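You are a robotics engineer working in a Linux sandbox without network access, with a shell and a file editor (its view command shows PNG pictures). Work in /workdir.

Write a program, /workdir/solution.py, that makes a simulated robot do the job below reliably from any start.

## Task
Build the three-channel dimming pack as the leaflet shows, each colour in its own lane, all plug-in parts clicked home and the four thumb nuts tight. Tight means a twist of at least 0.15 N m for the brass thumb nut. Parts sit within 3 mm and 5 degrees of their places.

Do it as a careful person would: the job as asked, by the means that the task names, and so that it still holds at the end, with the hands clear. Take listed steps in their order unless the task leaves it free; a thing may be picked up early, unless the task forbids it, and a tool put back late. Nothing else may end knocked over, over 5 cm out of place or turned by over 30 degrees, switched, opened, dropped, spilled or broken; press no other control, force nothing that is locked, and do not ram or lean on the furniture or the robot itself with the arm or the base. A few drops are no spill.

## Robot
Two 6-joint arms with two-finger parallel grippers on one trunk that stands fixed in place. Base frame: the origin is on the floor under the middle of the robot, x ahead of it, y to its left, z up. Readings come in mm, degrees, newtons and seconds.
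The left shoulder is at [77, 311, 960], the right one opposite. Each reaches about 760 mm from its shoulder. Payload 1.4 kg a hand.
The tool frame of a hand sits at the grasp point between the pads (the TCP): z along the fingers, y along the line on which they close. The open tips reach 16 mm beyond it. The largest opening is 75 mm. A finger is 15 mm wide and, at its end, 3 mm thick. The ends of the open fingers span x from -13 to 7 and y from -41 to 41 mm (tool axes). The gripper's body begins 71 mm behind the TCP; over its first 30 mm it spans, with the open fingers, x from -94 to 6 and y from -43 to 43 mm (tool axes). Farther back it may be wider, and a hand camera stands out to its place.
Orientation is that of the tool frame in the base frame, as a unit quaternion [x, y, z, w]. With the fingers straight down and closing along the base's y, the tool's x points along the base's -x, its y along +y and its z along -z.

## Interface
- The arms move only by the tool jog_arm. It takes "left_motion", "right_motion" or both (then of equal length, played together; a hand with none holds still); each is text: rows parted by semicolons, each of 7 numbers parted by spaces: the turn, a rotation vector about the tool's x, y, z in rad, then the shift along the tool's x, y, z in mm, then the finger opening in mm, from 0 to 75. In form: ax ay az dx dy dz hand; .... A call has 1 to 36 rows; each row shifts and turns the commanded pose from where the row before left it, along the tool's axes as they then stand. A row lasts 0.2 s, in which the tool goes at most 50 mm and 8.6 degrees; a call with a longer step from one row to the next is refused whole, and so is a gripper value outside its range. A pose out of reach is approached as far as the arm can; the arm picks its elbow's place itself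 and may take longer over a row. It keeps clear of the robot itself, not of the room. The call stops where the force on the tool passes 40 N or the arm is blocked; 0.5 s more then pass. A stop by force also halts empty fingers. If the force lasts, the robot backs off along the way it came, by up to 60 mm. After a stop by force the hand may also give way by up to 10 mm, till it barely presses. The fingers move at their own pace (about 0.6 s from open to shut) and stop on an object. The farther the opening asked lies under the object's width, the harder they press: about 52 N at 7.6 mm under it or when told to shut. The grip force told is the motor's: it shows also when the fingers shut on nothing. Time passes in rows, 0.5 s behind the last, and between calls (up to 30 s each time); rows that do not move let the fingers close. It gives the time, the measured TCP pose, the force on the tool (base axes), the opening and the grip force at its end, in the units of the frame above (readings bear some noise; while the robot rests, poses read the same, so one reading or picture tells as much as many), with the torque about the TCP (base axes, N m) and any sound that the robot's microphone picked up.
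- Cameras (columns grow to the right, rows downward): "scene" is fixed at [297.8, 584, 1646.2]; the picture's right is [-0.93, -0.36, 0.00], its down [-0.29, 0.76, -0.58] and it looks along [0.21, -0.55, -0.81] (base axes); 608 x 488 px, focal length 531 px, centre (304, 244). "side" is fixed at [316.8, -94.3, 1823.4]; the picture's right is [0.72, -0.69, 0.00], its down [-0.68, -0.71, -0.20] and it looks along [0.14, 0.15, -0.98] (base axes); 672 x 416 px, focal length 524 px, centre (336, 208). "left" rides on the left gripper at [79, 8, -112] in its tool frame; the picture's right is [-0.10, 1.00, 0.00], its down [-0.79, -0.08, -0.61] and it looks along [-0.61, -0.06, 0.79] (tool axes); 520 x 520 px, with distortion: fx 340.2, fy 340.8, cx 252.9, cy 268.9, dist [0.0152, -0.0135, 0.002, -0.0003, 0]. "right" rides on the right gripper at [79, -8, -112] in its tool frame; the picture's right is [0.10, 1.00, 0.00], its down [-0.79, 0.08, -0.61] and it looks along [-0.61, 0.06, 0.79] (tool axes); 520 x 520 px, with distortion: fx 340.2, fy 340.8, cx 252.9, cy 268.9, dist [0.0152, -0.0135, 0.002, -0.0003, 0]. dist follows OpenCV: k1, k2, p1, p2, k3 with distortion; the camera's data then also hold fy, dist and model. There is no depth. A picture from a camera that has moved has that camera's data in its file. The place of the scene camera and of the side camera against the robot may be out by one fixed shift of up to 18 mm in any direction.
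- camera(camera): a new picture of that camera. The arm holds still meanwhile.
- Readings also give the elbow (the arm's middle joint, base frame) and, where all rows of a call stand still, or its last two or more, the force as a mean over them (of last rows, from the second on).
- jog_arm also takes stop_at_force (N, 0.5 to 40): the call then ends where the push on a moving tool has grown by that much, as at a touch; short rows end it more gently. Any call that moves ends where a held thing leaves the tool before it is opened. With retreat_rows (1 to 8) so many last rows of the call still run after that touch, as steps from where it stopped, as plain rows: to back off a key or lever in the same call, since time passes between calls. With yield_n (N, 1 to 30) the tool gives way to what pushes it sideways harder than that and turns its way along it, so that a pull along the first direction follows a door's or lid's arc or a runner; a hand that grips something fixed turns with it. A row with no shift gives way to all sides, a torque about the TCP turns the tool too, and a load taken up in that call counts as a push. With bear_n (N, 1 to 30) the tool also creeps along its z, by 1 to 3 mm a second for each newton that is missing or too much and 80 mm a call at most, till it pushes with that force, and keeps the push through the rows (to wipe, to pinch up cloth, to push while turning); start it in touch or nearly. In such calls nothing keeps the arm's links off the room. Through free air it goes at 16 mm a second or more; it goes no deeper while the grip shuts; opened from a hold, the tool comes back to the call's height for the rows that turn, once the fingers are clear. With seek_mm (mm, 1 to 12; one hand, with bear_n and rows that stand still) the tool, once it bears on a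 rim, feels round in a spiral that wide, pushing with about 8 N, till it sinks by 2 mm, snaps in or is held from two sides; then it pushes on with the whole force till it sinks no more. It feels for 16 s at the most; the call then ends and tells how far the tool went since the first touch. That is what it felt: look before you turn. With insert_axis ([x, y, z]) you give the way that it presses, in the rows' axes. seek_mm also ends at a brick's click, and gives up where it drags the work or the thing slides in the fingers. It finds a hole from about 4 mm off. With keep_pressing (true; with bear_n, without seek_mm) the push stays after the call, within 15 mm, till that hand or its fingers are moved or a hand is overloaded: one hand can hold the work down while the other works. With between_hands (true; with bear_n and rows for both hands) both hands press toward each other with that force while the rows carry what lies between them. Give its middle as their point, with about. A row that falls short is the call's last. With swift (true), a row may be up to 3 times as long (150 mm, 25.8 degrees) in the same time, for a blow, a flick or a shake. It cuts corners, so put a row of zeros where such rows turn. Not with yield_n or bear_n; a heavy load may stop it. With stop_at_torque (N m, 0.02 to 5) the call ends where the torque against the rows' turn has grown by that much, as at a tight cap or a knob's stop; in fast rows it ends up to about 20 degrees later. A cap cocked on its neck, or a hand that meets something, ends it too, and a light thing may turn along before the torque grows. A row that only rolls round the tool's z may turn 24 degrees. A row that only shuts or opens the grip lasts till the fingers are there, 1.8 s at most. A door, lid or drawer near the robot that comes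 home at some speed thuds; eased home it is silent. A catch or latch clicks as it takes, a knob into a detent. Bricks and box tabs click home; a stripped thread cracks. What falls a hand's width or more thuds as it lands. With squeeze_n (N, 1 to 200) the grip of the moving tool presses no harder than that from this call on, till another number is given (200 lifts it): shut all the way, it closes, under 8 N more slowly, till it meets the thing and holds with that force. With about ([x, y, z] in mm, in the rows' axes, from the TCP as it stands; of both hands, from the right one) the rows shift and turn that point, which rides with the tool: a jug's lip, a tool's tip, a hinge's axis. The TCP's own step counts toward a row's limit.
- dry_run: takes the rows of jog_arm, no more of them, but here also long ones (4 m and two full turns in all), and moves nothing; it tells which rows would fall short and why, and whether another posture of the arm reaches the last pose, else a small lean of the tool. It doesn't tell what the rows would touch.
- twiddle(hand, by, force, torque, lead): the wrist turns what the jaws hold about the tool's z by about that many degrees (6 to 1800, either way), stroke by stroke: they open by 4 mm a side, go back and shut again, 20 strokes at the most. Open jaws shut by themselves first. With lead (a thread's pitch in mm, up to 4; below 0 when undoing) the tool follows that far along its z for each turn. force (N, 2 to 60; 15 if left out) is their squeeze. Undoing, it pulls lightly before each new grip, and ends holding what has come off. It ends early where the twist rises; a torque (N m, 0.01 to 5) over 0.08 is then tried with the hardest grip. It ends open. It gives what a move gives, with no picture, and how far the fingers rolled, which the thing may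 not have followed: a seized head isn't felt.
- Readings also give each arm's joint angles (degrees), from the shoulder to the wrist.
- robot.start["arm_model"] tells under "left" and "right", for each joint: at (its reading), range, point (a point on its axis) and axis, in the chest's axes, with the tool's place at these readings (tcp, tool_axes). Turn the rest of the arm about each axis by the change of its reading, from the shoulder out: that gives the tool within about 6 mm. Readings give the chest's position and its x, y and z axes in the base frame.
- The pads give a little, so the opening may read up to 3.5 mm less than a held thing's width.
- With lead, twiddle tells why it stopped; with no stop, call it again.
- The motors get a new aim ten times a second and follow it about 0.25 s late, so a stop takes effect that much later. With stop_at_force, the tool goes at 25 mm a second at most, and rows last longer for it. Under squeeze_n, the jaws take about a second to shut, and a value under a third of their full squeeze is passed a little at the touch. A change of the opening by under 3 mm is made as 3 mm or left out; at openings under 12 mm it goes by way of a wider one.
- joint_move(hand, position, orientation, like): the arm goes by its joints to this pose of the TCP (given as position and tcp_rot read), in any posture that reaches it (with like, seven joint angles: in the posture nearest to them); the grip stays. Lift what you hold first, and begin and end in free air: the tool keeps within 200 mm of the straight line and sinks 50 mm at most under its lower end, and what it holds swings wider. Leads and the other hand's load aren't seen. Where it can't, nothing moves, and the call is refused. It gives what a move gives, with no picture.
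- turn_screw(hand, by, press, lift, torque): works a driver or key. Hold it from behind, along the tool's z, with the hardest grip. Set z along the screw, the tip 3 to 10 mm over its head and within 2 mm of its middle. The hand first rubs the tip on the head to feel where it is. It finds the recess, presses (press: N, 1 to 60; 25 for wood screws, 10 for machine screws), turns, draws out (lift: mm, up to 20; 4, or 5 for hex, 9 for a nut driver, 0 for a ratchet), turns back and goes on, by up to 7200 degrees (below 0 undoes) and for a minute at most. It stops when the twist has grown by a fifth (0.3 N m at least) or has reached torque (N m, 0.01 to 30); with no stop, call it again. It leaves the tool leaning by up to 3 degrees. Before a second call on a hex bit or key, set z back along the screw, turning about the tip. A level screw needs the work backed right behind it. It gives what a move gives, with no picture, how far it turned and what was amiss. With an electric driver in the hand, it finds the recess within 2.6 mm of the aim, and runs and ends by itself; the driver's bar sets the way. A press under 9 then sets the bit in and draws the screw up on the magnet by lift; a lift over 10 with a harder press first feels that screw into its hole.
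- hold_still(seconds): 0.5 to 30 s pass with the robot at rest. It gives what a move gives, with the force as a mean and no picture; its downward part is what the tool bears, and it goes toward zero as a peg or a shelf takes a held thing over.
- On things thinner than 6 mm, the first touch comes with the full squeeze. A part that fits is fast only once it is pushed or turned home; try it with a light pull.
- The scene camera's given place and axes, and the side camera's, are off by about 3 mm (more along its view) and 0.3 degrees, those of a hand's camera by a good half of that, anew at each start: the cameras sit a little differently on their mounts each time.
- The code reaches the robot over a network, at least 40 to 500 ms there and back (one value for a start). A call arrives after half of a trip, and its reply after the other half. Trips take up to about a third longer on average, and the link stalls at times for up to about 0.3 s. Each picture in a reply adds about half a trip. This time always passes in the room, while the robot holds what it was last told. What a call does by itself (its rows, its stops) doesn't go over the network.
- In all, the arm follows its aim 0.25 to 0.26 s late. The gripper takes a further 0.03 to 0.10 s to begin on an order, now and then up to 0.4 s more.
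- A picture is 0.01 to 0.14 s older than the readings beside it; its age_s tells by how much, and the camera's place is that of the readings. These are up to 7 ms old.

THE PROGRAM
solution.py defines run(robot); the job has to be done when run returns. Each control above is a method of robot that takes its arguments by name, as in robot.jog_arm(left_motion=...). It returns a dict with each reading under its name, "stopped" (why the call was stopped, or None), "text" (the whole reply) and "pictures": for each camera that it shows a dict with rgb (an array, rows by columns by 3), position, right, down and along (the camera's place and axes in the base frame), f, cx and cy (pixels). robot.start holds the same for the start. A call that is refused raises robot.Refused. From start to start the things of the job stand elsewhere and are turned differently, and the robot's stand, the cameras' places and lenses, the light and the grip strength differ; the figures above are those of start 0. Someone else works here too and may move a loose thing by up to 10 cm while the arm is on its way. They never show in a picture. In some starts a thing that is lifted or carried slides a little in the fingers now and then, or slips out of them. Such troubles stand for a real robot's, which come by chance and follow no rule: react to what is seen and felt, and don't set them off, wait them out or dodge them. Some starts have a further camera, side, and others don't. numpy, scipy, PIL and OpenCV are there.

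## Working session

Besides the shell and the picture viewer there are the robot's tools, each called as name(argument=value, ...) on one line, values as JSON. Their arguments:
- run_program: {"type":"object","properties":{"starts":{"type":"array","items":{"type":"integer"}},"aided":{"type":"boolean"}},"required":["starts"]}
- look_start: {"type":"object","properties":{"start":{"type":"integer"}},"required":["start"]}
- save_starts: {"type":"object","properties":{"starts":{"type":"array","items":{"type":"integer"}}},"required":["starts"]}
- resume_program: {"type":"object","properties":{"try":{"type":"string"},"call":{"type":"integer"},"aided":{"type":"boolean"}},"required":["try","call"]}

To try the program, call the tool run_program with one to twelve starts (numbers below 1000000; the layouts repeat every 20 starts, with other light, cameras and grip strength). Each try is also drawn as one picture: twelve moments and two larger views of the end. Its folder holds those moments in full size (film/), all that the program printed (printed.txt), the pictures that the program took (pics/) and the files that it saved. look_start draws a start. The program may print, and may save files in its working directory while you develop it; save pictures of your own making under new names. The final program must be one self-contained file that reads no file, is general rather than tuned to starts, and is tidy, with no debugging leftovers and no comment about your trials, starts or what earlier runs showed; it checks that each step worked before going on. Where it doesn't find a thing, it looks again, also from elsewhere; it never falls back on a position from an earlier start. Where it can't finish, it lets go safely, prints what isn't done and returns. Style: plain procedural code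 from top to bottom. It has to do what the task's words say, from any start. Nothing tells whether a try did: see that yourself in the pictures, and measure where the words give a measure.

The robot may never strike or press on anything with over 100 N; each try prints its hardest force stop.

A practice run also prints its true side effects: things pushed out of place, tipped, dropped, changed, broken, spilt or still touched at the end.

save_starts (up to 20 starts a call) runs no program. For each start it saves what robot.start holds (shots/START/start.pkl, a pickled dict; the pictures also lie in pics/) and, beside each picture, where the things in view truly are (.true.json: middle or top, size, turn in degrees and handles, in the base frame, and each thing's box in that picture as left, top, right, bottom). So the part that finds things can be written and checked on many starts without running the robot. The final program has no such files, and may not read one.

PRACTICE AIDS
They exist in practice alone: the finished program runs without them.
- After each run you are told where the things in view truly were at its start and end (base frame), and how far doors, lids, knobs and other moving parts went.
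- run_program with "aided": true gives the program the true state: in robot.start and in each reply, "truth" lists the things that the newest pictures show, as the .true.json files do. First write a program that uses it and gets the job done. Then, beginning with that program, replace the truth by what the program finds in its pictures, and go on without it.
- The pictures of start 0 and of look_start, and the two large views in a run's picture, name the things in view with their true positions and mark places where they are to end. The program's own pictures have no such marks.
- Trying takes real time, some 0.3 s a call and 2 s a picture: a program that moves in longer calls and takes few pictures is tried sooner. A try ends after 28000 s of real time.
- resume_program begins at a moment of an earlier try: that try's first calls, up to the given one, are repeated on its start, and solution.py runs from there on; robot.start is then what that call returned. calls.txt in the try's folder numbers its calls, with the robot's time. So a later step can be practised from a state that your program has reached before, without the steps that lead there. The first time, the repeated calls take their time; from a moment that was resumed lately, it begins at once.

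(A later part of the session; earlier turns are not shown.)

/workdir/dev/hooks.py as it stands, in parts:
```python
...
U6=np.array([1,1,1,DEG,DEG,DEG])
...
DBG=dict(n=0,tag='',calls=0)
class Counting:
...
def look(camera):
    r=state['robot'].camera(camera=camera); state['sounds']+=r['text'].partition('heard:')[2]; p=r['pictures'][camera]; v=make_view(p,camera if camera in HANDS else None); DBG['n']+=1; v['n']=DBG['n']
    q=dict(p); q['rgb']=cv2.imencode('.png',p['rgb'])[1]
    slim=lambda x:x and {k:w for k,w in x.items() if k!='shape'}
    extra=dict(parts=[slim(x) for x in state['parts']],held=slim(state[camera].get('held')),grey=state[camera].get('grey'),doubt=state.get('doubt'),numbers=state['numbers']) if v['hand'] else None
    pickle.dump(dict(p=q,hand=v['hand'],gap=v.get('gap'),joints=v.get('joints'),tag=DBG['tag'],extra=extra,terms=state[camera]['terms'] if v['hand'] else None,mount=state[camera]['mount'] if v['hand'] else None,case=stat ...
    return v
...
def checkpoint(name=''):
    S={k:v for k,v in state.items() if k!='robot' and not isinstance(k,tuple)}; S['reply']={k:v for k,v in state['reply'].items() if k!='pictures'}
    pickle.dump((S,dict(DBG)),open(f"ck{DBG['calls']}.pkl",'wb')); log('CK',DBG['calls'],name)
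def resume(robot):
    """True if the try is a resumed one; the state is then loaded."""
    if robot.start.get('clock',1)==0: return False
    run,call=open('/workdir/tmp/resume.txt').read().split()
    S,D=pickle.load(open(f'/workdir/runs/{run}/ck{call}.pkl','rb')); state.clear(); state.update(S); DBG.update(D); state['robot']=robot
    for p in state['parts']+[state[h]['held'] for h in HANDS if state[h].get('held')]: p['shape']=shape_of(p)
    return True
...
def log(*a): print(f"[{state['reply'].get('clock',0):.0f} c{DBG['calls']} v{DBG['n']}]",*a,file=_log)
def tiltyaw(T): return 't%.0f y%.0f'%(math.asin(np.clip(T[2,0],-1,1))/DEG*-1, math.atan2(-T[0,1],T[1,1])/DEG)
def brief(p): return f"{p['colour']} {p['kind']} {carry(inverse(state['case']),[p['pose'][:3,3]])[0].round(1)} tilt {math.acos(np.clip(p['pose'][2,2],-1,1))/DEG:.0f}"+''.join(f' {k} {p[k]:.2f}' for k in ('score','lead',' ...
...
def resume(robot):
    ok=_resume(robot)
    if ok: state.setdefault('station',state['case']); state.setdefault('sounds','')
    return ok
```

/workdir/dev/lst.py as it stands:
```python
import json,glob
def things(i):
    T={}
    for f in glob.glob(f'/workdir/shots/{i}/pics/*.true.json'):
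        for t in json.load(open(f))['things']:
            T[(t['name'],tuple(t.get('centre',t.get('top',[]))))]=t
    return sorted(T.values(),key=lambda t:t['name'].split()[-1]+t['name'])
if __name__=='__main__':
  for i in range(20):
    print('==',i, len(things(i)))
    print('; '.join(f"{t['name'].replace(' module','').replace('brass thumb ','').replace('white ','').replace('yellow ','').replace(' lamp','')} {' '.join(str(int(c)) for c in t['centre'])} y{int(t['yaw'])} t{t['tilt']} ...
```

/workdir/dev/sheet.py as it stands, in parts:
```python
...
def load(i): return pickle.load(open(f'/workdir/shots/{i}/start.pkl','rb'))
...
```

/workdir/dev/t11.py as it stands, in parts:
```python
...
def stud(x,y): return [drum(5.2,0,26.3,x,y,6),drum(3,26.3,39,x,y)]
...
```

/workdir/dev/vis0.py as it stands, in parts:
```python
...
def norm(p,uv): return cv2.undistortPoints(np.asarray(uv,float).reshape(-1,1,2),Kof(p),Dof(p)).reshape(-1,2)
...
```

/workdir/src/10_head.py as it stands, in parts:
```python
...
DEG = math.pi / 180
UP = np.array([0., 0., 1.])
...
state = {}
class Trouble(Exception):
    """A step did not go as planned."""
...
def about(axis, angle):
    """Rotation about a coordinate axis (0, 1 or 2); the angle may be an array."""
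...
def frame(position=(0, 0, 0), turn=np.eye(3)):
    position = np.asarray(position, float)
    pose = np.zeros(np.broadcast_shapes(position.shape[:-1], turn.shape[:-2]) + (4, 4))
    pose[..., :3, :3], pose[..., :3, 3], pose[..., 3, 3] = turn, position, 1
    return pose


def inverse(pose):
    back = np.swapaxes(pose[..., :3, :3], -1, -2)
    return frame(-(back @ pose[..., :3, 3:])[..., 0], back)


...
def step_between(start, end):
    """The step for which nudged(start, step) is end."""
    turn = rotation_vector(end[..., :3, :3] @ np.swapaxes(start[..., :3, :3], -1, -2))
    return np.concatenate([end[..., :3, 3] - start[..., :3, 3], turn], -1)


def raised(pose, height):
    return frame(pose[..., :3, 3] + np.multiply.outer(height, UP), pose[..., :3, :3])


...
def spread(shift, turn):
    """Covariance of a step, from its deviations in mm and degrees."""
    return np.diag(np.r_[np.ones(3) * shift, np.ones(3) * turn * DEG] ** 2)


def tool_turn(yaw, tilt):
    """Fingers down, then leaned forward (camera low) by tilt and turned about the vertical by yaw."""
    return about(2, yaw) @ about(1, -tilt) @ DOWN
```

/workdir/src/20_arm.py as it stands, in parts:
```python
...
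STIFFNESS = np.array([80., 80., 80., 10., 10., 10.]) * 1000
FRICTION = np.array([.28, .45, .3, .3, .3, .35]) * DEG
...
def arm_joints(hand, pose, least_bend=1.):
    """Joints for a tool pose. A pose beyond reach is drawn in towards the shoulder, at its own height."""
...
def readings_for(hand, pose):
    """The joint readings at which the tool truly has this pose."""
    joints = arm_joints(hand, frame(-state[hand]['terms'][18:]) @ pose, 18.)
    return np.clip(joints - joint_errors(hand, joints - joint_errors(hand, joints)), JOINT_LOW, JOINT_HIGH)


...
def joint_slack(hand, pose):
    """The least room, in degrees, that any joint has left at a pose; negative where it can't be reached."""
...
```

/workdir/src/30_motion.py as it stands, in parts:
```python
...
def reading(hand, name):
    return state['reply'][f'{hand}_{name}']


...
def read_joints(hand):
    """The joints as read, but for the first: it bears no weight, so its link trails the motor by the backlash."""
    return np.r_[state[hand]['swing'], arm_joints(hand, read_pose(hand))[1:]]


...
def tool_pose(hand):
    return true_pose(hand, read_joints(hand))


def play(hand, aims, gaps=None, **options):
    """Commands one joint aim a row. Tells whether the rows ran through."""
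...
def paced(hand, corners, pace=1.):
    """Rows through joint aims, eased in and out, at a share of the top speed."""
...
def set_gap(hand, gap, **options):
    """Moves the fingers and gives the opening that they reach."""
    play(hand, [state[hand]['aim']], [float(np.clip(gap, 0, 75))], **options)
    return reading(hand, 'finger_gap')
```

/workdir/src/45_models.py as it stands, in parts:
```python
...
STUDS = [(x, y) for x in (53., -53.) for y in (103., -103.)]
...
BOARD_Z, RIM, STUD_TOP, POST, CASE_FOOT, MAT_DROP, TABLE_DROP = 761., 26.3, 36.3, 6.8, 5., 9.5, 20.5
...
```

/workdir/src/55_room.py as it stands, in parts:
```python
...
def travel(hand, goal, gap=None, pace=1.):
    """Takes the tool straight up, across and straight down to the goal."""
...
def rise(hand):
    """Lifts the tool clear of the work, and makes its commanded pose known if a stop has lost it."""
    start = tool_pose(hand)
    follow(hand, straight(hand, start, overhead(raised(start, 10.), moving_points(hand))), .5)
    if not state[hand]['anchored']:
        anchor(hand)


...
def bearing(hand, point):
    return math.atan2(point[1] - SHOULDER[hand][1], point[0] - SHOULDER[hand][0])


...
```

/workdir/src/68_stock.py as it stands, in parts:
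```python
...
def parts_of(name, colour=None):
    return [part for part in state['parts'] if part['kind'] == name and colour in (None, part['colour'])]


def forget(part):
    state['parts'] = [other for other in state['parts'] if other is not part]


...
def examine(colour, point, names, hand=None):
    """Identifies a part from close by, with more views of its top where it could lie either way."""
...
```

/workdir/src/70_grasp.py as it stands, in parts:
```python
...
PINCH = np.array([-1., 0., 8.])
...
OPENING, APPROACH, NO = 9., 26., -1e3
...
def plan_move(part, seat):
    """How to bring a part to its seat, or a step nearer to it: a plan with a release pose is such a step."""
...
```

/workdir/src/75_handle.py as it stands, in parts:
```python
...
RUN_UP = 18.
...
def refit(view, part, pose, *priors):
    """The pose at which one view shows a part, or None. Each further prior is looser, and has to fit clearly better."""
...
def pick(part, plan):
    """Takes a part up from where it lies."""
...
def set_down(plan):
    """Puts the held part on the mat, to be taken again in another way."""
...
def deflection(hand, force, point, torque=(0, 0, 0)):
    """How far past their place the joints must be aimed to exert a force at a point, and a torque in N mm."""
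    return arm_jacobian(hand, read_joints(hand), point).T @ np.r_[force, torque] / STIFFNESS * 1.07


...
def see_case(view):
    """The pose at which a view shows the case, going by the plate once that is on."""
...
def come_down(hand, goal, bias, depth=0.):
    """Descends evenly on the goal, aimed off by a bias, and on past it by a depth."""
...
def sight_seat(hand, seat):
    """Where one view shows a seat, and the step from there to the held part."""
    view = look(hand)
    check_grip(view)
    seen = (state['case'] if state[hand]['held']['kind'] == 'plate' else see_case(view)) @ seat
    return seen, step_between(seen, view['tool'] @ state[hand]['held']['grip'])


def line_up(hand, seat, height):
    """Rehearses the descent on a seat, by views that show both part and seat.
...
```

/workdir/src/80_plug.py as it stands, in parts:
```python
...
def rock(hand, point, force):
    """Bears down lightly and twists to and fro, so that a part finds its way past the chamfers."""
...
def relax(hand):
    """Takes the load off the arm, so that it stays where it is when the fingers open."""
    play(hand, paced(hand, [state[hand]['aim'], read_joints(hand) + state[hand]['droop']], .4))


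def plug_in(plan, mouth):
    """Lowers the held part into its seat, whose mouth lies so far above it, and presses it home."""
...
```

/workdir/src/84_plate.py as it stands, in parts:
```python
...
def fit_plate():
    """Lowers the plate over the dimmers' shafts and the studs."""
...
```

```bash
cd /workdir; ls runs | tail -8; cat tmp/resume.txt; cut -c1-260 runs/031*/log.txt | tail -52; cat dev/build.py
```

```text
025_start13
026_start13
027_start13
028_start13
028_start19
029_start13
030_start13
031_start13
028_start13 559
[922 c607 v180]     case match 0.81 n 205 [-0.01  0.41  0.49  0.07  0.26 -0.01]
[922 c607 v180] LANDED [-1.44 -0.65  6.31 -2.37  4.67 -0.01] [9.1, 42.3, 0.0, 85.1, 50.3, 88.5, -12.4]
[926 c609 v181]     refit nut [0.17 0.17 0.05 0.06] match 0.65 n 40 col 1.00 [ 0.03 -0.06  0.04  0.1  -0.22 -0.  ]
[926 c609 v181]     case match 0.84 n 215 [ 0.09 -0.2   0.39  0.03  0.28  0.03]
[926 c609 v181] ROCKED [-1.37 -0.66  6.3  -2.28  4.66  0.07]
[929 c611 v182]     refit nut [0.22 0.23 0.1  0.1 ] match 0.69 n 40 col 1.00 [ 0.03  0.05  0.15 -0.74  0.21 -0.  ]
[929 c611 v182]     case match 0.84 n 198 [-0.26  1.81  0.38 -0.06 -0.13  0.35]
[929 c611 v182] TURNED [  -0.8     0.44    6.13    4.15    4.38 -129.86] [0.04, 0.26, 0.11] [9.4, -0.4, 0.7]
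[933 c613 v183]     case match 0.77 n 263 [ 0.43 -1.76  0.67 -0.03  0.22 -0.37]
[933 c613 v183]     refit nut [0.13 0.15] match 0.57 n 61 col 1.00 [-0.46 -2.37 -1.99  0.21  0.49 -0.02]
[938 c614 v183] 0 miss [-0.35 -0.01  0.19] end [ 1.57  2.43 -0.8   0.66 -0.4  -0.22] lag -0.81 [0.07, 0.16, 0.05] 23.2 9.6 NUT [-0.34 -0.23  4.1 ]
[945 c616 v183] 1 miss [-1.44 -1.24 -2.86] end [ 1.35  0.49 -1.14  0.66 -0.4  -0.12] lag -0.43 [0.07, 0.06, 0.11] 22.8 7.8 
[953 c618 v183] 2 miss [-0.05 -1.04  0.48] end [ 1.25 -0.39  0.53  0.34 -0.35 -0.54] lag -0.86 [-0.02, -0.12, 0.09] 23.2 11.5 
[957 c620 v184]     case match 0.76 n 251 [ 0.06 -0.63  1.05  0.01  0.21 -0.1 ]
[957 c620 v184]     refit nut [0.12 0.13] match 0.54 n 61 col 1.00 [-0.63 -0.85 -0.1  -1.08  0.34 -0.01]
[961 c621 v184] 3 miss [-1.42  0.57 -0.27] end [ 1.05 -0.5   0.87  0.43 -0.29 -0.28] lag -0.54 [-0.08, -0.05, 0.05] 23.2 10.6 NUT [-0.73 -0.33  3.67]
[968 c623 v184] 4 miss [-1.46 -0.57 -0.59] end [ 0.82 -1.24 -0.15  0.34 -0.35 -0.54] lag -0.73 [-0.11, -0.12, 0.07] 22.8 7.9 
[976 c625 v184] 5 miss [ 2.49 -0.3   2.05] end [ 0.13 -1.83  0.02 -0.04 -0.21 -0.54] lag -0.82 [-0.11, 0.16, 0.07] 23.2 10.4 
[980 c627 v185]     case match 0.79 n 223 [0.34 0.63 0.7  0.04 0.13 0.19]
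[980 c627 v185]     refit nut [0.16 0.16] match 0.58 n 61 col 1.00 [ 0.06  0.56 -0.79 -0.61 -0.26 -0.02]
[984 c628 v185] 6 miss [-0.57 -0.28  0.08] end [ 0.83 -2.04 -0.85 -0.02 -0.05 -0.28] lag -0.51 [-0.13, -0.11, 0.06] 23.2 8.2 NUT [-1.23 -0.58  3.22]
[991 c630 v185] 7 miss [-0.41  0.13 -0.49] end [ 1.58  0.07 -0.94  0.41 -0.45 -0.54] lag -0.90 [-0.09, -0.07, 0.12] 22.8 14.3 
[999 c632 v185] 8 miss [ 0.66 -0.29  0.36] end [ 1.28 -0.42  0.12  0.41 -0.45 -0.79] lag -1.09 [-0.07, -0.07, 0.03] 23.2 11.0 
[1002 c634 v186]     case match 0.77 n 249 [-0.46  0.02  0.8  -0.05  0.33 -0.1 ]
[1002 c634 v186]     refit nut [0.15 0.17] match 0.61 n 61 col 1.00 [ 0.01  0.06 -1.76 -0.08  0.14 -0.05]
[1006 c635 v186] 9 miss [ 0.67 -0.19 -0.39] end [ 1.47 -0.33  0.25  0.56 -0.47 -0.54] lag -0.77 [-0.12, -0.09, 0.1] 23.2 10.8 NUT [-0.54 -0.48  1.37]
[1014 c637 v186] 10 miss [-0.91 -0.12  0.12] end [ 0.68 -0.97 -0.21  0.34 -0.35 -0.47] lag -0.71 [-0.1, -0.05, 0.11] 22.8 14.5 
[1021 c639 v186] 11 miss [-1.2  -1.11 -0.32] end [ 0.58 -0.27 -0.16  0.41 -0.45 -0.38] lag -0.69 [-0.09, 0.09, 0.09] 23.2 11.5 
[1025 c641 v187]     case match 0.81 n 239 [ 0.78 -0.03  1.    0.07  0.05  0.09]
[1025 c641 v187]     refit nut [0.16 0.15] match 0.58 n 61 col 1.00 [ 0.22 -0.25 -0.22  0.27  0.07 -0.07]
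[1029 c642 v187] 12 miss [0.29 0.59 0.23] end [ 0.38 -1.97  0.89  0.3  -0.1  -0.54] lag -0.64 [-0.08, 0.07, 0.11] 23.2 11.9 NUT [-1.06 -0.75  0.92]
[1036 c644 v187] 13 miss [-1.77 -0.19 -0.21] end [ 1.42 -0.75  0.75  0.38 -0.61 -0.79] lag -1.06 [-0.14, -0.15, 0.04] 22.8 14.2 
[1043 c646 v187] 14 miss [-1.26 -0.29 -1.21] end [ 1.02 -1.25  0.36  0.29 -0.68 -0.86] lag -1.10 [-0.03, -0.19, 0.04] 22.8 10.9 
[1047 c648 v188]     case match 0.75 n 234 [-0.01  0.19  1.16  0.16  0.15  0.01]
[1047 c648 v188]     refit nut [0.15 0.15] match 0.59 n 61 col 1.00 [ 0.26  0.3  -1.75  0.17 -0.15 -0.04]
[1051 c649 v188] 15 miss [ 0.13 -0.2   0.27] end [ 0.72 -2.45  1.15  0.25 -0.42 -1.04] lag -1.12 [-0.1, 0.06, 0.19] 23.2 13.5 NUT [-0.8  -0.67 -0.73]
[1058 c651 v188] 16 miss [0.33 0.73 0.46] end [-0.87 -5.81  2.39 -0.68 -0.11 -1.53] lag -1.53 [-0.02, -0.15, 0.22] 23.6 11.9 
[1062 c653 v188]   !! jog_arm stopped in row 9 (right hand): the held thing left the tool; the commanded pose is now the measured one []
[1066 c653 v188] 17 miss [ 1.11 -0.49  1.47] end [ -2.32  19.87   4.07   4.46  -1.31 -35.4 ] lag 0.00 [-0.04, -0.02, 0.0] 0.0 17.7 
[1070 c655 v189]     case match 0.80 n 239 [ 0.39 -0.    1.29  0.13  0.13 -0.04]
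[1070 c655 v189]     refit nut [0.05 0.06] match 0.50 n 61 col 1.00 [ 0.4   0.3  -0.28  0.18 -0.3  -0.02]
[1074 c656 v189] 18 miss [ 1.05 -0.54  0.05] end [-0.07 -4.52  1.8  -1.02 -0.21 -0.8 ] lag -1.10 [-0.07, -0.12, 0.12] 23.6 13.4 NUT [-0.64 -0.42 -1.23]
[1082 c658 v189] 19 miss [ 1.08 -0.19 -0.13] end [ 0.26 -3.28  1.51 -0.83 -0.49 -0.38] lag -0.78 [-0.07, 0.07, 0.18] 23.6 12.3 
[1085 c660 v189]   !! jog_arm stopped in row 10 (right hand): the held thing left the tool; the commanded pose is now the measured one []
[1090 c660 v189] 20 miss [-0.82 -1.39 -1.12] end [ -2.04  19.7    3.48   3.81  -0.98 -29.61] lag 0.00 [-0.06, -0.02, -0.01] 0.0 0.0 
[1093 c662 v190]     case match 0.75 n 253 [-0.13 -0.62  0.86 -0.03  0.12  0.03]
[1093 c662 v190]     refit nut [0.1 0.1] match 0.53 n 61 col 0.99 [-0.07 -0.61 -0.18  0.33 -0.54 -0.06]
[1098 c663 v190] 21 miss [1.88 0.4  1.45] end [ 0.25 -4.88  2.4  -0.64 -0.36 -0.79] lag -0.89 [-0.05, -0.01, 0.14] 23.6 12.7 NUT [-0.56 -0.53 -1.26]
[1100 c665 v190]   !! jog_arm stopped in row 10 (right hand): the held thing left the tool; the commanded pose is now the measured one []
[1105 c665 v190] 22 miss [-0.27 -1.4   0.42] end [ -1.97  19.14   3.52   3.66  -0.77 -27.01] lag 0.00 [-0.09, -0.02, 0.02] 0.0 0.0 
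[1109 c667 v190]   !! jog_arm stopped in row 12 (right hand): the held thing left the tool; the commanded pose is now the measured one []
[1113 c667 v190] 23 miss [-0.54  0.32 -0.88] end [ 8.41 18.54  5.03  3.89 -2.37 -3.88] lag 0.00 [-0.1, 0.05, 0.0] 0.0 41.5 
"""build.py [extra files]: with extra files, lines starting with '#D ' become live debugging code; without, they are dropped."""
import glob,sys,re
def source(): return ''.join(open(f).read() for f in sorted(glob.glob('/workdir/src/[0-9]*.py')))
if __name__=='__main__':
    s=source()
    s=re.sub(r'(?m)^(\s*?)#D ',r'\1',s) if sys.argv[1:] else re.sub(r'(?m)^ *#D .*\n','',s)
    for f in sys.argv[1:]: s+='\n\n'+open(f).read()
    open('/workdir/solution.py','w').write(s.rstrip('\n')+'\n'); print(s.count('\n'),'lines')
```

```bash
cd /workdir/dev; cat env.py; cat tplate.py | head -40; cat show.py; cat sub.py; python3 - <<'E'
import json,glob
for i in range(20):
    f=sorted(glob.glob(f'/workdir/shots/{i}/pics/*scene*.true.json'))[0]
    T=json.load(open(f))
    if i==0: print(json.dumps(T)[:900])
E
```

```text
import sys,glob,pickle,time,os
sys.path.insert(0,'/workdir/dev')
for _f in sorted(glob.glob('/workdir/src/[0-9]*.py')): exec(compile(open(_f).read(),_f,'exec'))
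np.set_printoptions(precision=2,suppress=True,linewidth=200)
MOUNT = {'left': frame([79.05, 7.48, -112.22], rotation([-.49662, -.54671, 1.60173])),
         'right': frame([78.84, -7.73, -112.17], rotation([-.53429, -.48357, 1.4158]))}
def fresh():
    for h in HANDS: state[h]=dict(terms=USUAL_TERMS.copy(),droop=np.zeros(6),gap=75.,mount=MOUNT[h],sightings=[],grey=np.array([125.,122,115]))
    state.update(parts=[],numbers=np.r_[USUAL_TERMS,USUAL_TERMS,np.zeros(3)])
fresh()
exec(open('/workdir/dev/draw.py').read())
from lst import things
U6=np.array([1,1,1,DEG,DEG,DEG])
DATA={0:'010_start0',**{i:f'011_start{i}' for i in (1,2,5,6,8,9,14,16,19)}}
def load_state(run,name='state.pkl'):
    state.update(pickle.load(open(f'/workdir/runs/{run}/{name}','rb')))
def meta(run):
    f=f'/workdir/runs/{run}/meta.pkl'
    if not os.path.exists(f):
        M={}; sw={}
        for g in sorted(glob.glob(f'/workdir/runs/{run}/v*.pkl')):
            d=pickle.load(open(g,'rb')); h=d['hand']; J=d.get('joints')
            if h and J is None:
                J=arm_joints(h,picture_pose(d['p'])@inverse(d['mount'])); J[0]=sw[h]=np.clip(sw.get(h,J[0]),J[0]-BACKLASH,J[0]+BACKLASH)
            M[int(g[-8:-4])]=(d['tag'],J)
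        pickle.dump(M,open(f,'wb'))
    return pickle.load(open(f,'rb'))
def load_view(run,n,own=False):
    d=pickle.load(open(f'/workdir/runs/{run}/v{n:04d}.pkl','rb')); p=d['p']; p['rgb']=cv2.imdecode(p['rgb'],1); h=d['hand']
    v=make_view(p,None)
    if h:
        state[h]['mount']=d['mount']
        if own: state[h]['terms']=d['terms']; state['case']=d['case']
        v.update(hand=h,gap=d['gap'],joints=d['joints'] if 'joints' in d else meta(run)[n][1]); place_view(v)
    v.update(rgb=p['rgb'],tag=d['tag'],n=n,case=d['case'],extra=d.get('extra')); return v
def tags(run): return {n:m[0] for n,m in meta(run).items()}
def views(run,tag): return [load_view(run,n) for n,t in tags(run).items() if t==tag]
def set_grey(run):
    for h in HANDS:
        V=[v for v in views(run,'cal') if v['hand']==h]; P=carry(state['case'],np.c_[np.full(20,-95.),np.linspace(-110,110,20),np.full(20,-10.)])
        state[h]['grey']=np.median(np.vstack([sample(v['image'],project(v,P[in_sight(v,P)])) for v in V if in_sight(v,P).any()]),0)
def recal(run):
    f=f'/workdir/runs/{run}/state3.pkl'
    if os.path.exists(f): state.update(pickle.load(open(f,'rb'))); return
    old=pickle.load(open(f'/workdir/runs/{run}/state2.pkl' if os.path.exists(f'/workdir/runs/{run}/state2.pkl') else f'/workdir/runs/{run}/state.pkl','rb')); fresh(); S={h:[] for h in HANDS}
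    for h in HANDS: state[h]['terms']=np.r_[old[h]['terms'],0,0,0]
    for v in views(run,'cal'):
        if not v['hand']: continue
        r=fit_edges([v],CASE,old['case'],spread(4,1),(),(12,5,3),30)
        if r['match']>.55 and r['count']>300:
            c=np.linalg.inv(r['information']+np.linalg.inv(spread(30,10)))+play_spread(v,r['pose'][:3,3])
            S[v['hand']].append((v['joints'],inverse(v['camera'])@r['pose'],np.linalg.inv(np.linalg.cholesky(c))))
    for h in HANDS: state[h]['sightings']=S[h]
    state['numbers'][42:44]=old['case'][:2,3]
    for k in range(4): recalibrate()
    set_grey(run); pickle.dump({k:v for k,v in state.items() if k not in('robot','reply') and not isinstance(k,tuple)},open(f,'wb'))
def shape_of(part): return PLATE if part['kind']=='plate' else KINDS[part['kind']]['shape']
def scene(run,n):
    """loads a view with the state of that moment"""
    if '_' not in str(run): run=os.path.basename(glob.glob(f'/workdir/runs/{int(run):03d}_*')[0])
    v=load_view(run,n,True); e=v['extra']; h=v['hand']
    state['parts']=[dict(p,shape=shape_of(p)) for p in e['parts']]; state[h]['held']=e['held'] and dict(e['held'],shape=shape_of(e['held']))
    if e['grey'] is not None: state[h]['grey']=e['grey']
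    state['doubt']=e['doubt']; state['numbers']=e['numbers']
    return v
PAL=np.array([[0,0,0],[0,0,255],[0,255,0],[255,0,0],[0,255,255],[255,255,255],[0,0,0],[0,0,0],[0,0,0],[80,80,80]],np.uint8)
from tune import *
def build(L,W,th,ro,ri,xd,hr,xo,wl,ww,xp,pr,ph,pc,sx,sy,sr,hy,h0,h1,hz,br,top=None):
    lines=[];sol=[block(2*L,2*W,-th,0)]
    for y in LANES:
        lines+=[loop(circle(r,0,xd,y,32 if r>9 else 12)) for r in (ro,ri,hr)]+[loop(rectangle(wl,ww,0,xo,y))]
        sol+=[np.vstack([drum(pr,0,ph-pc,xp,y),circle(pr-pc,ph,xp,y)])]
    lines+=[loop(circle(sr,0,x*sx,y*sy,12)) for x in(-1,1) for y in(-1,1)]
    for y in(-hy,hy):
        sol+=[drum(br,0,hz-2,x,y) for x in(h0,h1)]+[drum(br,h0+2,h1-2)[:,[2,1,0]]+[0,y,hz]]
    return make_shape(sol,lines,spacing=4.)
par=dict(L=66,W=116,th=3,ro=20.2,ri=16.6,xd=-35,hr=4.2,xo=37,wl=30,ww=36,xp=1,pr=5,ph=6.7,pc=.8,sx=53,sy=103,sr=3.7,hy=31,h0=-16,h1=32,hz=24.5,br=3)
G=[]
for i in (0,5,6,8,14,19):
    load_state(DATA[i]); T=frame(np.array(things(i)[15]['centre'])*[1,1,0]+[0,0,766.5])
    S=build(**par); T=frame(carry(state['case'],[[26,-263,7]])[0],state['case'][:3,:3])
    for v in views(DATA[i],'part 15'):
        r=fit_edges([v],S,T,spread(3,.7),(),(12,5,3),40)
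        if r['match']>.4: G.append([[v],r['pose']])
print(len(G))
pickle.dump([(g[0][0]['n'],g[1]) for g in G],open('/workdir/tmp/g.pkl','wb'))
p=tune(build,par,G,[k for k in par if k not in('pc',)],6,reach=4)
S=build(**p); grid([overlay(g[0][0],[(S,g[1])],2.4,(60,0,460,220),gain=1.7) for g in (G[-7],G[-5],G[-3],G[-2])],2)
"""show.py run n[,n..] [scale] [o=overlay l=labels] [x0,y0,x1,y1] [cols]"""
from env import *
run=sys.argv[1]; ns=eval('['+sys.argv[2]+']'); sc=float(sys.argv[3]) if len(sys.argv)>3 else 1.5; mode=sys.argv[4] if len(sys.argv)>4 else ''
box=eval(sys.argv[5]) if len(sys.argv)>5 else (60,40,460,340)
ims=[]
for n in ns:
    v=scene(run,n); held=state[v['hand']]['held']
    items=[(p['shape'],p['pose']) for p in state['parts']]+([(held['shape'],v['tool']@held['grip'])] if held else [])+([(CASE,state['case'])] if 'c' in mode else [])
    ims.append(overlay(v,items if 'o' in mode else [],sc,box,text=f'{n}',gain=1.6 if 'g' in mode else 1))
    if 'l' in mode: ims.append(cv2.resize(PAL[colour_labels(v)][box[1]:box[3],box[0]:box[2]],None,fx=sc,fy=sc,interpolation=0))
if os.path.exists('/workdir/tmp/a.png'): os.remove('/workdir/tmp/a.png')
grid(ims,int(sys.argv[6]) if len(sys.argv)>6 else min(len(ims),max(1,int(1500/((box[2]-box[0])*sc)))))
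def sub(f,a,b):
    f=f if '/' in f else __import__('glob').glob(f'/workdir/src/{f}_*.py')[0]
    s=open(f).read(); assert s.count(a)==1,(f,a,s.count(a)); open(f,'w').write(s.replace(a,b))
{"time_s": 0.0, "things": [{"name": "black face plate", "centre": [626.0, -253.0, 778.0], "size": [232.0, 132.0, 31.0], "yaw": -90.0, "tilt": 0, "foot_top_z": [762.0, 794.0], "box": [254, 115, 343, 196]}, {"name": "white outlet module", "centre": [659.0, 323.0, 767.0], "size": [34.0, 28.0, 33.0], "yaw": -90.0, "tilt": 0, "foot_top_z": [751.0, 784.0], "box": [149, 351, 177, 380]}, {"name": "white outlet module", "centre": [659.0, 253.0, 767.0], "size": [34.0, 28.0, 33.0], "yaw": -90.0, "tilt": 0, "foot_top_z": [751.0, 784.0], "box": [170, 318, 195, 346]}, {"name": "white outlet module", "centre": [659.0, 183.0, 767.0], "size": [34.0, 28.0, 33.0], "yaw": -90.0, "tilt": 0, "foot_top_z": [751.0, 784.0], "box": [188, 287, 212, 314]}, {"name": "yellow fuse", "centre": [438.0, 337.0, 757.0], "size": [24.0, 12.0, 22.0], "yaw": -103.0, "tilt": 90, "foot_top_z": [751.0, 763.0], "box": [268, 410, 2
```

```bash
cd /workdir; cat > src/86_nuts.py <<'E'
# ---------------------------------------------------------------------------------------------------- the thumb nuts

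THREAD, STROKE, PINCH_OVER_NUT, NUT_OPENING = 6.5, 150 * DEG, 3., 36.
LIGHT_GRIP, FULL_GRIP, TIGHT = 12, 200, 400.


def stroke_yaws(hand, seat):
    """Headings of the upright tool through one clockwise stroke round a nut, as long as the arm can make it."""
    yaws = bearing(hand, seat[:3, 3]) + np.arange(115, -116, -5) * DEG
    poses = nut_grasps(seat, yaws)
    able = np.minimum(joint_slack(hand, poses), joint_slack(hand, raised(poses, APPROACH))) > 4
    crooks = arm_joints(hand, poses)[:, 2]
    runs = [(j - i + 4 * min(crooks[i:j].min(), 0), i, j) for i in range(len(yaws))
            for j in range(i + 8, min(i + round(STROKE / (5 * DEG)), len(yaws) - 1) + 2) if able[i:j].all()]
    _, first, last = max(runs, default=(0, 0, 0))
    return yaws[first:last]


def nut_grasps(seat, yaws):
    return frame(seat[:3, 3] + PINCH_OVER_NUT * UP, tool_turn(yaws, 0.)) @ frame(-PINCH)


def swing(hand, poses, gap, load=0., **options):
    """Sets the fingers, then takes the tool briskly through poses, bearing down by a load."""
    joints = readings_for(hand, poses)
    drag = FRICTION * np.clip(np.gradient(joints, axis=0) / (.1 * DEG), -1, 1)
    aims = joints + state[hand]['droop'] + drag + deflection(hand, -load * UP, poses[0, :3, 3])
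    rows = np.vstack([state[hand]['aim'], paced(hand, np.vstack([state[hand]['aim'], aims]), 1.7)])
    return play(hand, rows, [gap] * len(rows), swift=True, **options)


def turned_round(pose, point, angles):
    """The pose, turned about the vertical through a point."""
    return frame(point, about(2, angles)) @ frame(-point) @ pose


def start_nut(hand, seat, yaws):
    """Sets the held nut on its stud and gives it its first turn."""
    nut = state[hand]['held']
    seen, bias = line_up(hand, seat, THREAD + 4)
    for _ in range(6):
        come_down(hand, raised(seen, THREAD + 4) @ inverse(nut['grip']), bias, 7.)
        rock(hand, seen[:3, 3], 3.)
        seen, off = sight_seat(hand, seat)
        #D log('  NUT LANDED',off/U6)
        if np.linalg.norm(off[:2]) < 1.8:
            swing(hand, turned_round(tool_pose(hand), (tool_pose(hand) @ nut['grip'])[:3, 3], yaws - yaws[0]), 0., 3.)
            off = sight_seat(hand, seat)[1]
            #D log('  NUT TURNED',off/U6)
            if np.linalg.norm(off[:2]) < 2.2:
                return
            travel(hand, raised(seen, THREAD + 4 + RUN_UP) @ inverse(nut['grip']))
        else:
            bias[:2] -= .6 * np.clip(off[:2], -3, 3)
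    raise Trouble('the nut did not catch its thread')


def nut_height(hand, nut, seat, height):
    """Looks how high a nut still stands on its stud. Gives the seat as this view places it, too."""
    view = look(hand)
    seen = see_case(view) @ seat
    pose = refit(view, nut, raised(seen, height), spread((.2, .2, 1.5), .3))
    if pose is None:
        raise Trouble('the nut is not on its stud')
    return seen, pose[2, 3] - seen[2, 3]


def tighten(hand, point):
    """Twists a nut with the full grip, little by little. Tells whether it stands fast against the twist."""
    arm = state[hand]
    set_gap(hand, 0., squeeze_n=FULL_GRIP)
    start, held = tool_pose(hand), 0
    for _ in range(8):
        joints = read_joints(hand)
        ahead = readings_for(hand, turned_round(tool_pose(hand), point, -.6 * DEG))
        aim = ahead + arm['droop'] + FRICTION * np.sign(ahead - joints) + deflection(hand, -3 * UP, point, -TIGHT * UP)
        play(hand, [(arm['aim'] + aim) / 2, aim, aim])
        lag = (read_joints(hand) - arm['aim'] + arm['droop'])[5]
        #D log('    twist lag %.2f'%(lag/DEG),step_between(start,tool_pose(hand))/U6,reading(hand,'torque'),reading(hand,'wrist_force'),reading(hand,'finger_gap'))
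        held += lag > .75 * TIGHT / STIFFNESS[5] + FRICTION[5]
        if held == 2 or lag < .4 * TIGHT / STIFFNESS[5] + FRICTION[5]:
            break
    if held:
        relax(hand)
    return held == 2


def run_down(hand, nut, seat, yaws):
    """Turns a started nut down stroke by stroke, and then tight."""
    seen, height, bias, turned = state['case'] @ seat, THREAD, np.zeros(3), math.inf
    for _ in range(80):
        poses = nut_grasps(raised(seen, max(height - 3, 0)), yaws)
        back = poses[::-1] if turned > STROKE else poses[::-1][-1 - round(turned / (5 * DEG)):]
        if not swing(hand, frame(bias) @ back, NUT_OPENING):
            raise Trouble('the hand could not turn round the nut')
        bias = np.clip(bias + .5 * step_between(tool_pose(hand), poses[0])[:3], -5, 5)
        if turned > STROKE or height < 2.5 or _ % 3 == 0:
            seen, measured = nut_height(hand, nut, seat, height)
            height = (height + measured) / 2
            #D log('  stroke',_,'height %.2f -> %.2f'%(measured,height),'bias',bias)
        #D if height<1.6 and not DBG.get('near') is nut: DBG['near']=nut; state['run']=(hand,seat,yaws,height); checkpoint('near')
        if height < 1.2 and tighten(hand, seen[:3, 3]):
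            return
        poses = poses[:13] if height < 1.2 else poses
        turned = (len(poses) - 1) * 5 * DEG
        if not swing(hand, poses, 0., 2., squeeze_n=LIGHT_GRIP):
            set_gap(hand, NUT_OPENING)
            travel(hand, nut_grasps(raised(seen, 3.), yaws[len(poses) - 1]))
        #D log('    end',step_between(tool_pose(hand),poses[-1])/U6,'lag %.2f'%((read_joints(hand)-state[hand]['aim'])[5]/DEG),reading(hand,'torque'))
        height = max(height - turned / (2 * math.pi), 0)
    raise Trouble('the nut did not get tight')


def screw_on(plan):
    """Screws the held nut onto a stud."""
    hand = plan['hand']
    nut, yaws = state[hand]['held'], stroke_yaws(hand, plan['seat'])
    seat = inverse(state['case']) @ frame(plan['seat'][:3, 3], tool_turn(yaws[0], 0.) @ plan['grasp'][:3, :3].T)
    start_nut(hand, seat, yaws)
    del state[hand]['held'], nut['grip']
    run_down(hand, nut, seat, yaws)
    set_gap(hand, NUT_OPENING, squeeze_n=FULL_GRIP)
    rise(hand)
    state['parts'].append(dict(nut, pose=state['case'] @ seat, fitted=True))


E
cat > dev/x5.py <<'E'
def fetch(part,seat):
    name=part['kind']
    for step in range(5):
        if not part.get('examined'):
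            forget(part); new=examine(part['colour'],part['pose'][:3,3],[name])
            part.update(new); state['parts'].append(part); log('examined',brief(part))
        plan=plan_move(part,seat); log('plan',plan['hand'],plan['width'],'%.1f'%plan['score'],tiltyaw(part['pose']@plan['turned']@plan['grasp']),'->',tiltyaw(plan.get('seat',plan.get('release'))@plan['grasp']),'seat' in plan,plan['grasp'][:3,3])
        pick(part,plan)
        if 'seat' in plan: return plan
        set_down(plan)
def loose(name,c=None): return [p for p in parts_of(name,c) if not p.get('fitted')]
def run(robot):
    robot=Counting(robot); resume(robot)
    if not parts_of('plate')[0].get('fitted'):
        parts_of('plate')[0]['resting']=True
        fit_plate(); checkpoint('plate on')
    for x,y in STUDS[1:3]:
        plan=fetch(loose('nut')[-1],state['case']@frame([x,y,RIM+3+8.5]))
        screw_on(plan); checkpoint('nut on')
    for name,z,mouth in (('lens',RIM+3+4,6.8),('knob',RIM+3+1+9,15.)):
        try:
            plan=fetch(loose(name,'green')[0],state['case']@frame([1 if name=='lens' else -35,0,z]))
            checkpoint(name+' held'); plug_in(plan,mouth); checkpoint(name+' on')
        except Trouble as e:
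            log('TROUBLE',e); return
E
python3 dev/build.py dev/hooks.py dev/x5.py; grep CK runs/031*/log.txt
```

```text
1789 lines
[876 c575 v169] CK 575 plate hover
[892 c584 v172] CK 584 plate on
[920 c605 v179] CK 605 nut hover
[926 c609 v181] ROCKED [-1.37 -0.66  6.3  -2.28  4.66  0.07]
```

resume_program(try="028_start13", call=559)

```text
start 13: the program ran to its end; ended at 1518 s after 418 calls; force stops 0; side effects: none; picture: runs/032_start13/film.png
truly, at the start (base frame, mm): black face plate middle [426.0, -403.0, 778.0], turned -90.0 degrees; white outlet module middle [459.0, 173.0, 767.0], turned -90.0 degrees; white outlet module middle [459.0, 103.0, 767.0], turned -90.0 degrees; white outlet module middle [459.0, 33.0, 767.0], turned -90.0 degrees; yellow fuse middle [355.0, 227.0, 757.0], turned 40.0 degrees; yellow fuse middle [383.0, 140.0, 757.0], turned -10.0 degrees; yellow fuse middle [411.0, 55.0, 757.0], turned 158.0 degrees; red dimmer module middle [317.0, 127.0, 766.0], turned -148.0 degrees; green dimmer module middle [245.0, -95.0, 766.0], turned 173.0 degrees; blue dimmer module middle [235.0, 223.0, 766.0], turned 164.0 degrees; brass thumb nut middle [225.0, -147.0, 757.0], turned 123.0 degrees; brass thumb nut middle [277.0, -15.0, 757.0], turned -13.0 degrees; brass thumb nut middle [216.0, 63.0, 757.0], turned 56.0 degrees; brass thumb nut middle [199.0, 114.0, 757.0], turned 140.0 degrees; red lamp lens middle [277.0, -414.0, 758.0], turned 116.0 degrees; green lamp lens middle [315.0, -377.0, 758.0], turned 141.0 degrees
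truly, at the end (base frame, mm): black face plate middle [400.0, -141.0, 802.0], turned -90.0 degrees; white outlet module middle [437.0, -79.0, 777.0], turned -90.0 degrees; white outlet module middle [436.0, -203.0, 777.0], turned -91.0 degrees; white outlet module middle [436.0, -141.0, 777.0], turned -91.0 degrees; yellow fuse middle [401.0, -79.0, 771.0], turned 89.0 degrees; red dimmer module middle [365.0, -79.0, 783.0], turned 90.0 degrees; green dimmer module middle [364.0, -141.0, 783.0], turned -91.0 degrees; blue dimmer module middle [364.0, -203.0, 783.0], turned -90.0 degrees; brass thumb nut middle [347.0, -38.0, 796.0], turned 43.0 degrees; brass thumb nut middle [277.0, -15.0, 757.0], turned -13.0 degrees; brass thumb nut middle [216.0, 63.0, 757.0], turned 56.0 degrees; brass thumb nut middle [452.0, -244.0, 796.0], turned 177.0 degrees; red lamp lens middle [277.0, -414.0, 758.0], turned 116.0 degrees; green lamp lens middle [401.0, -141.0, 797.0], turned 167.0 degrees; blue lamp lens middle [241.0, -365.0, 758.0], turned 53.0 degrees; red knob middle [309.0, -461.0, 760.0], turned -90.0 degrees
```

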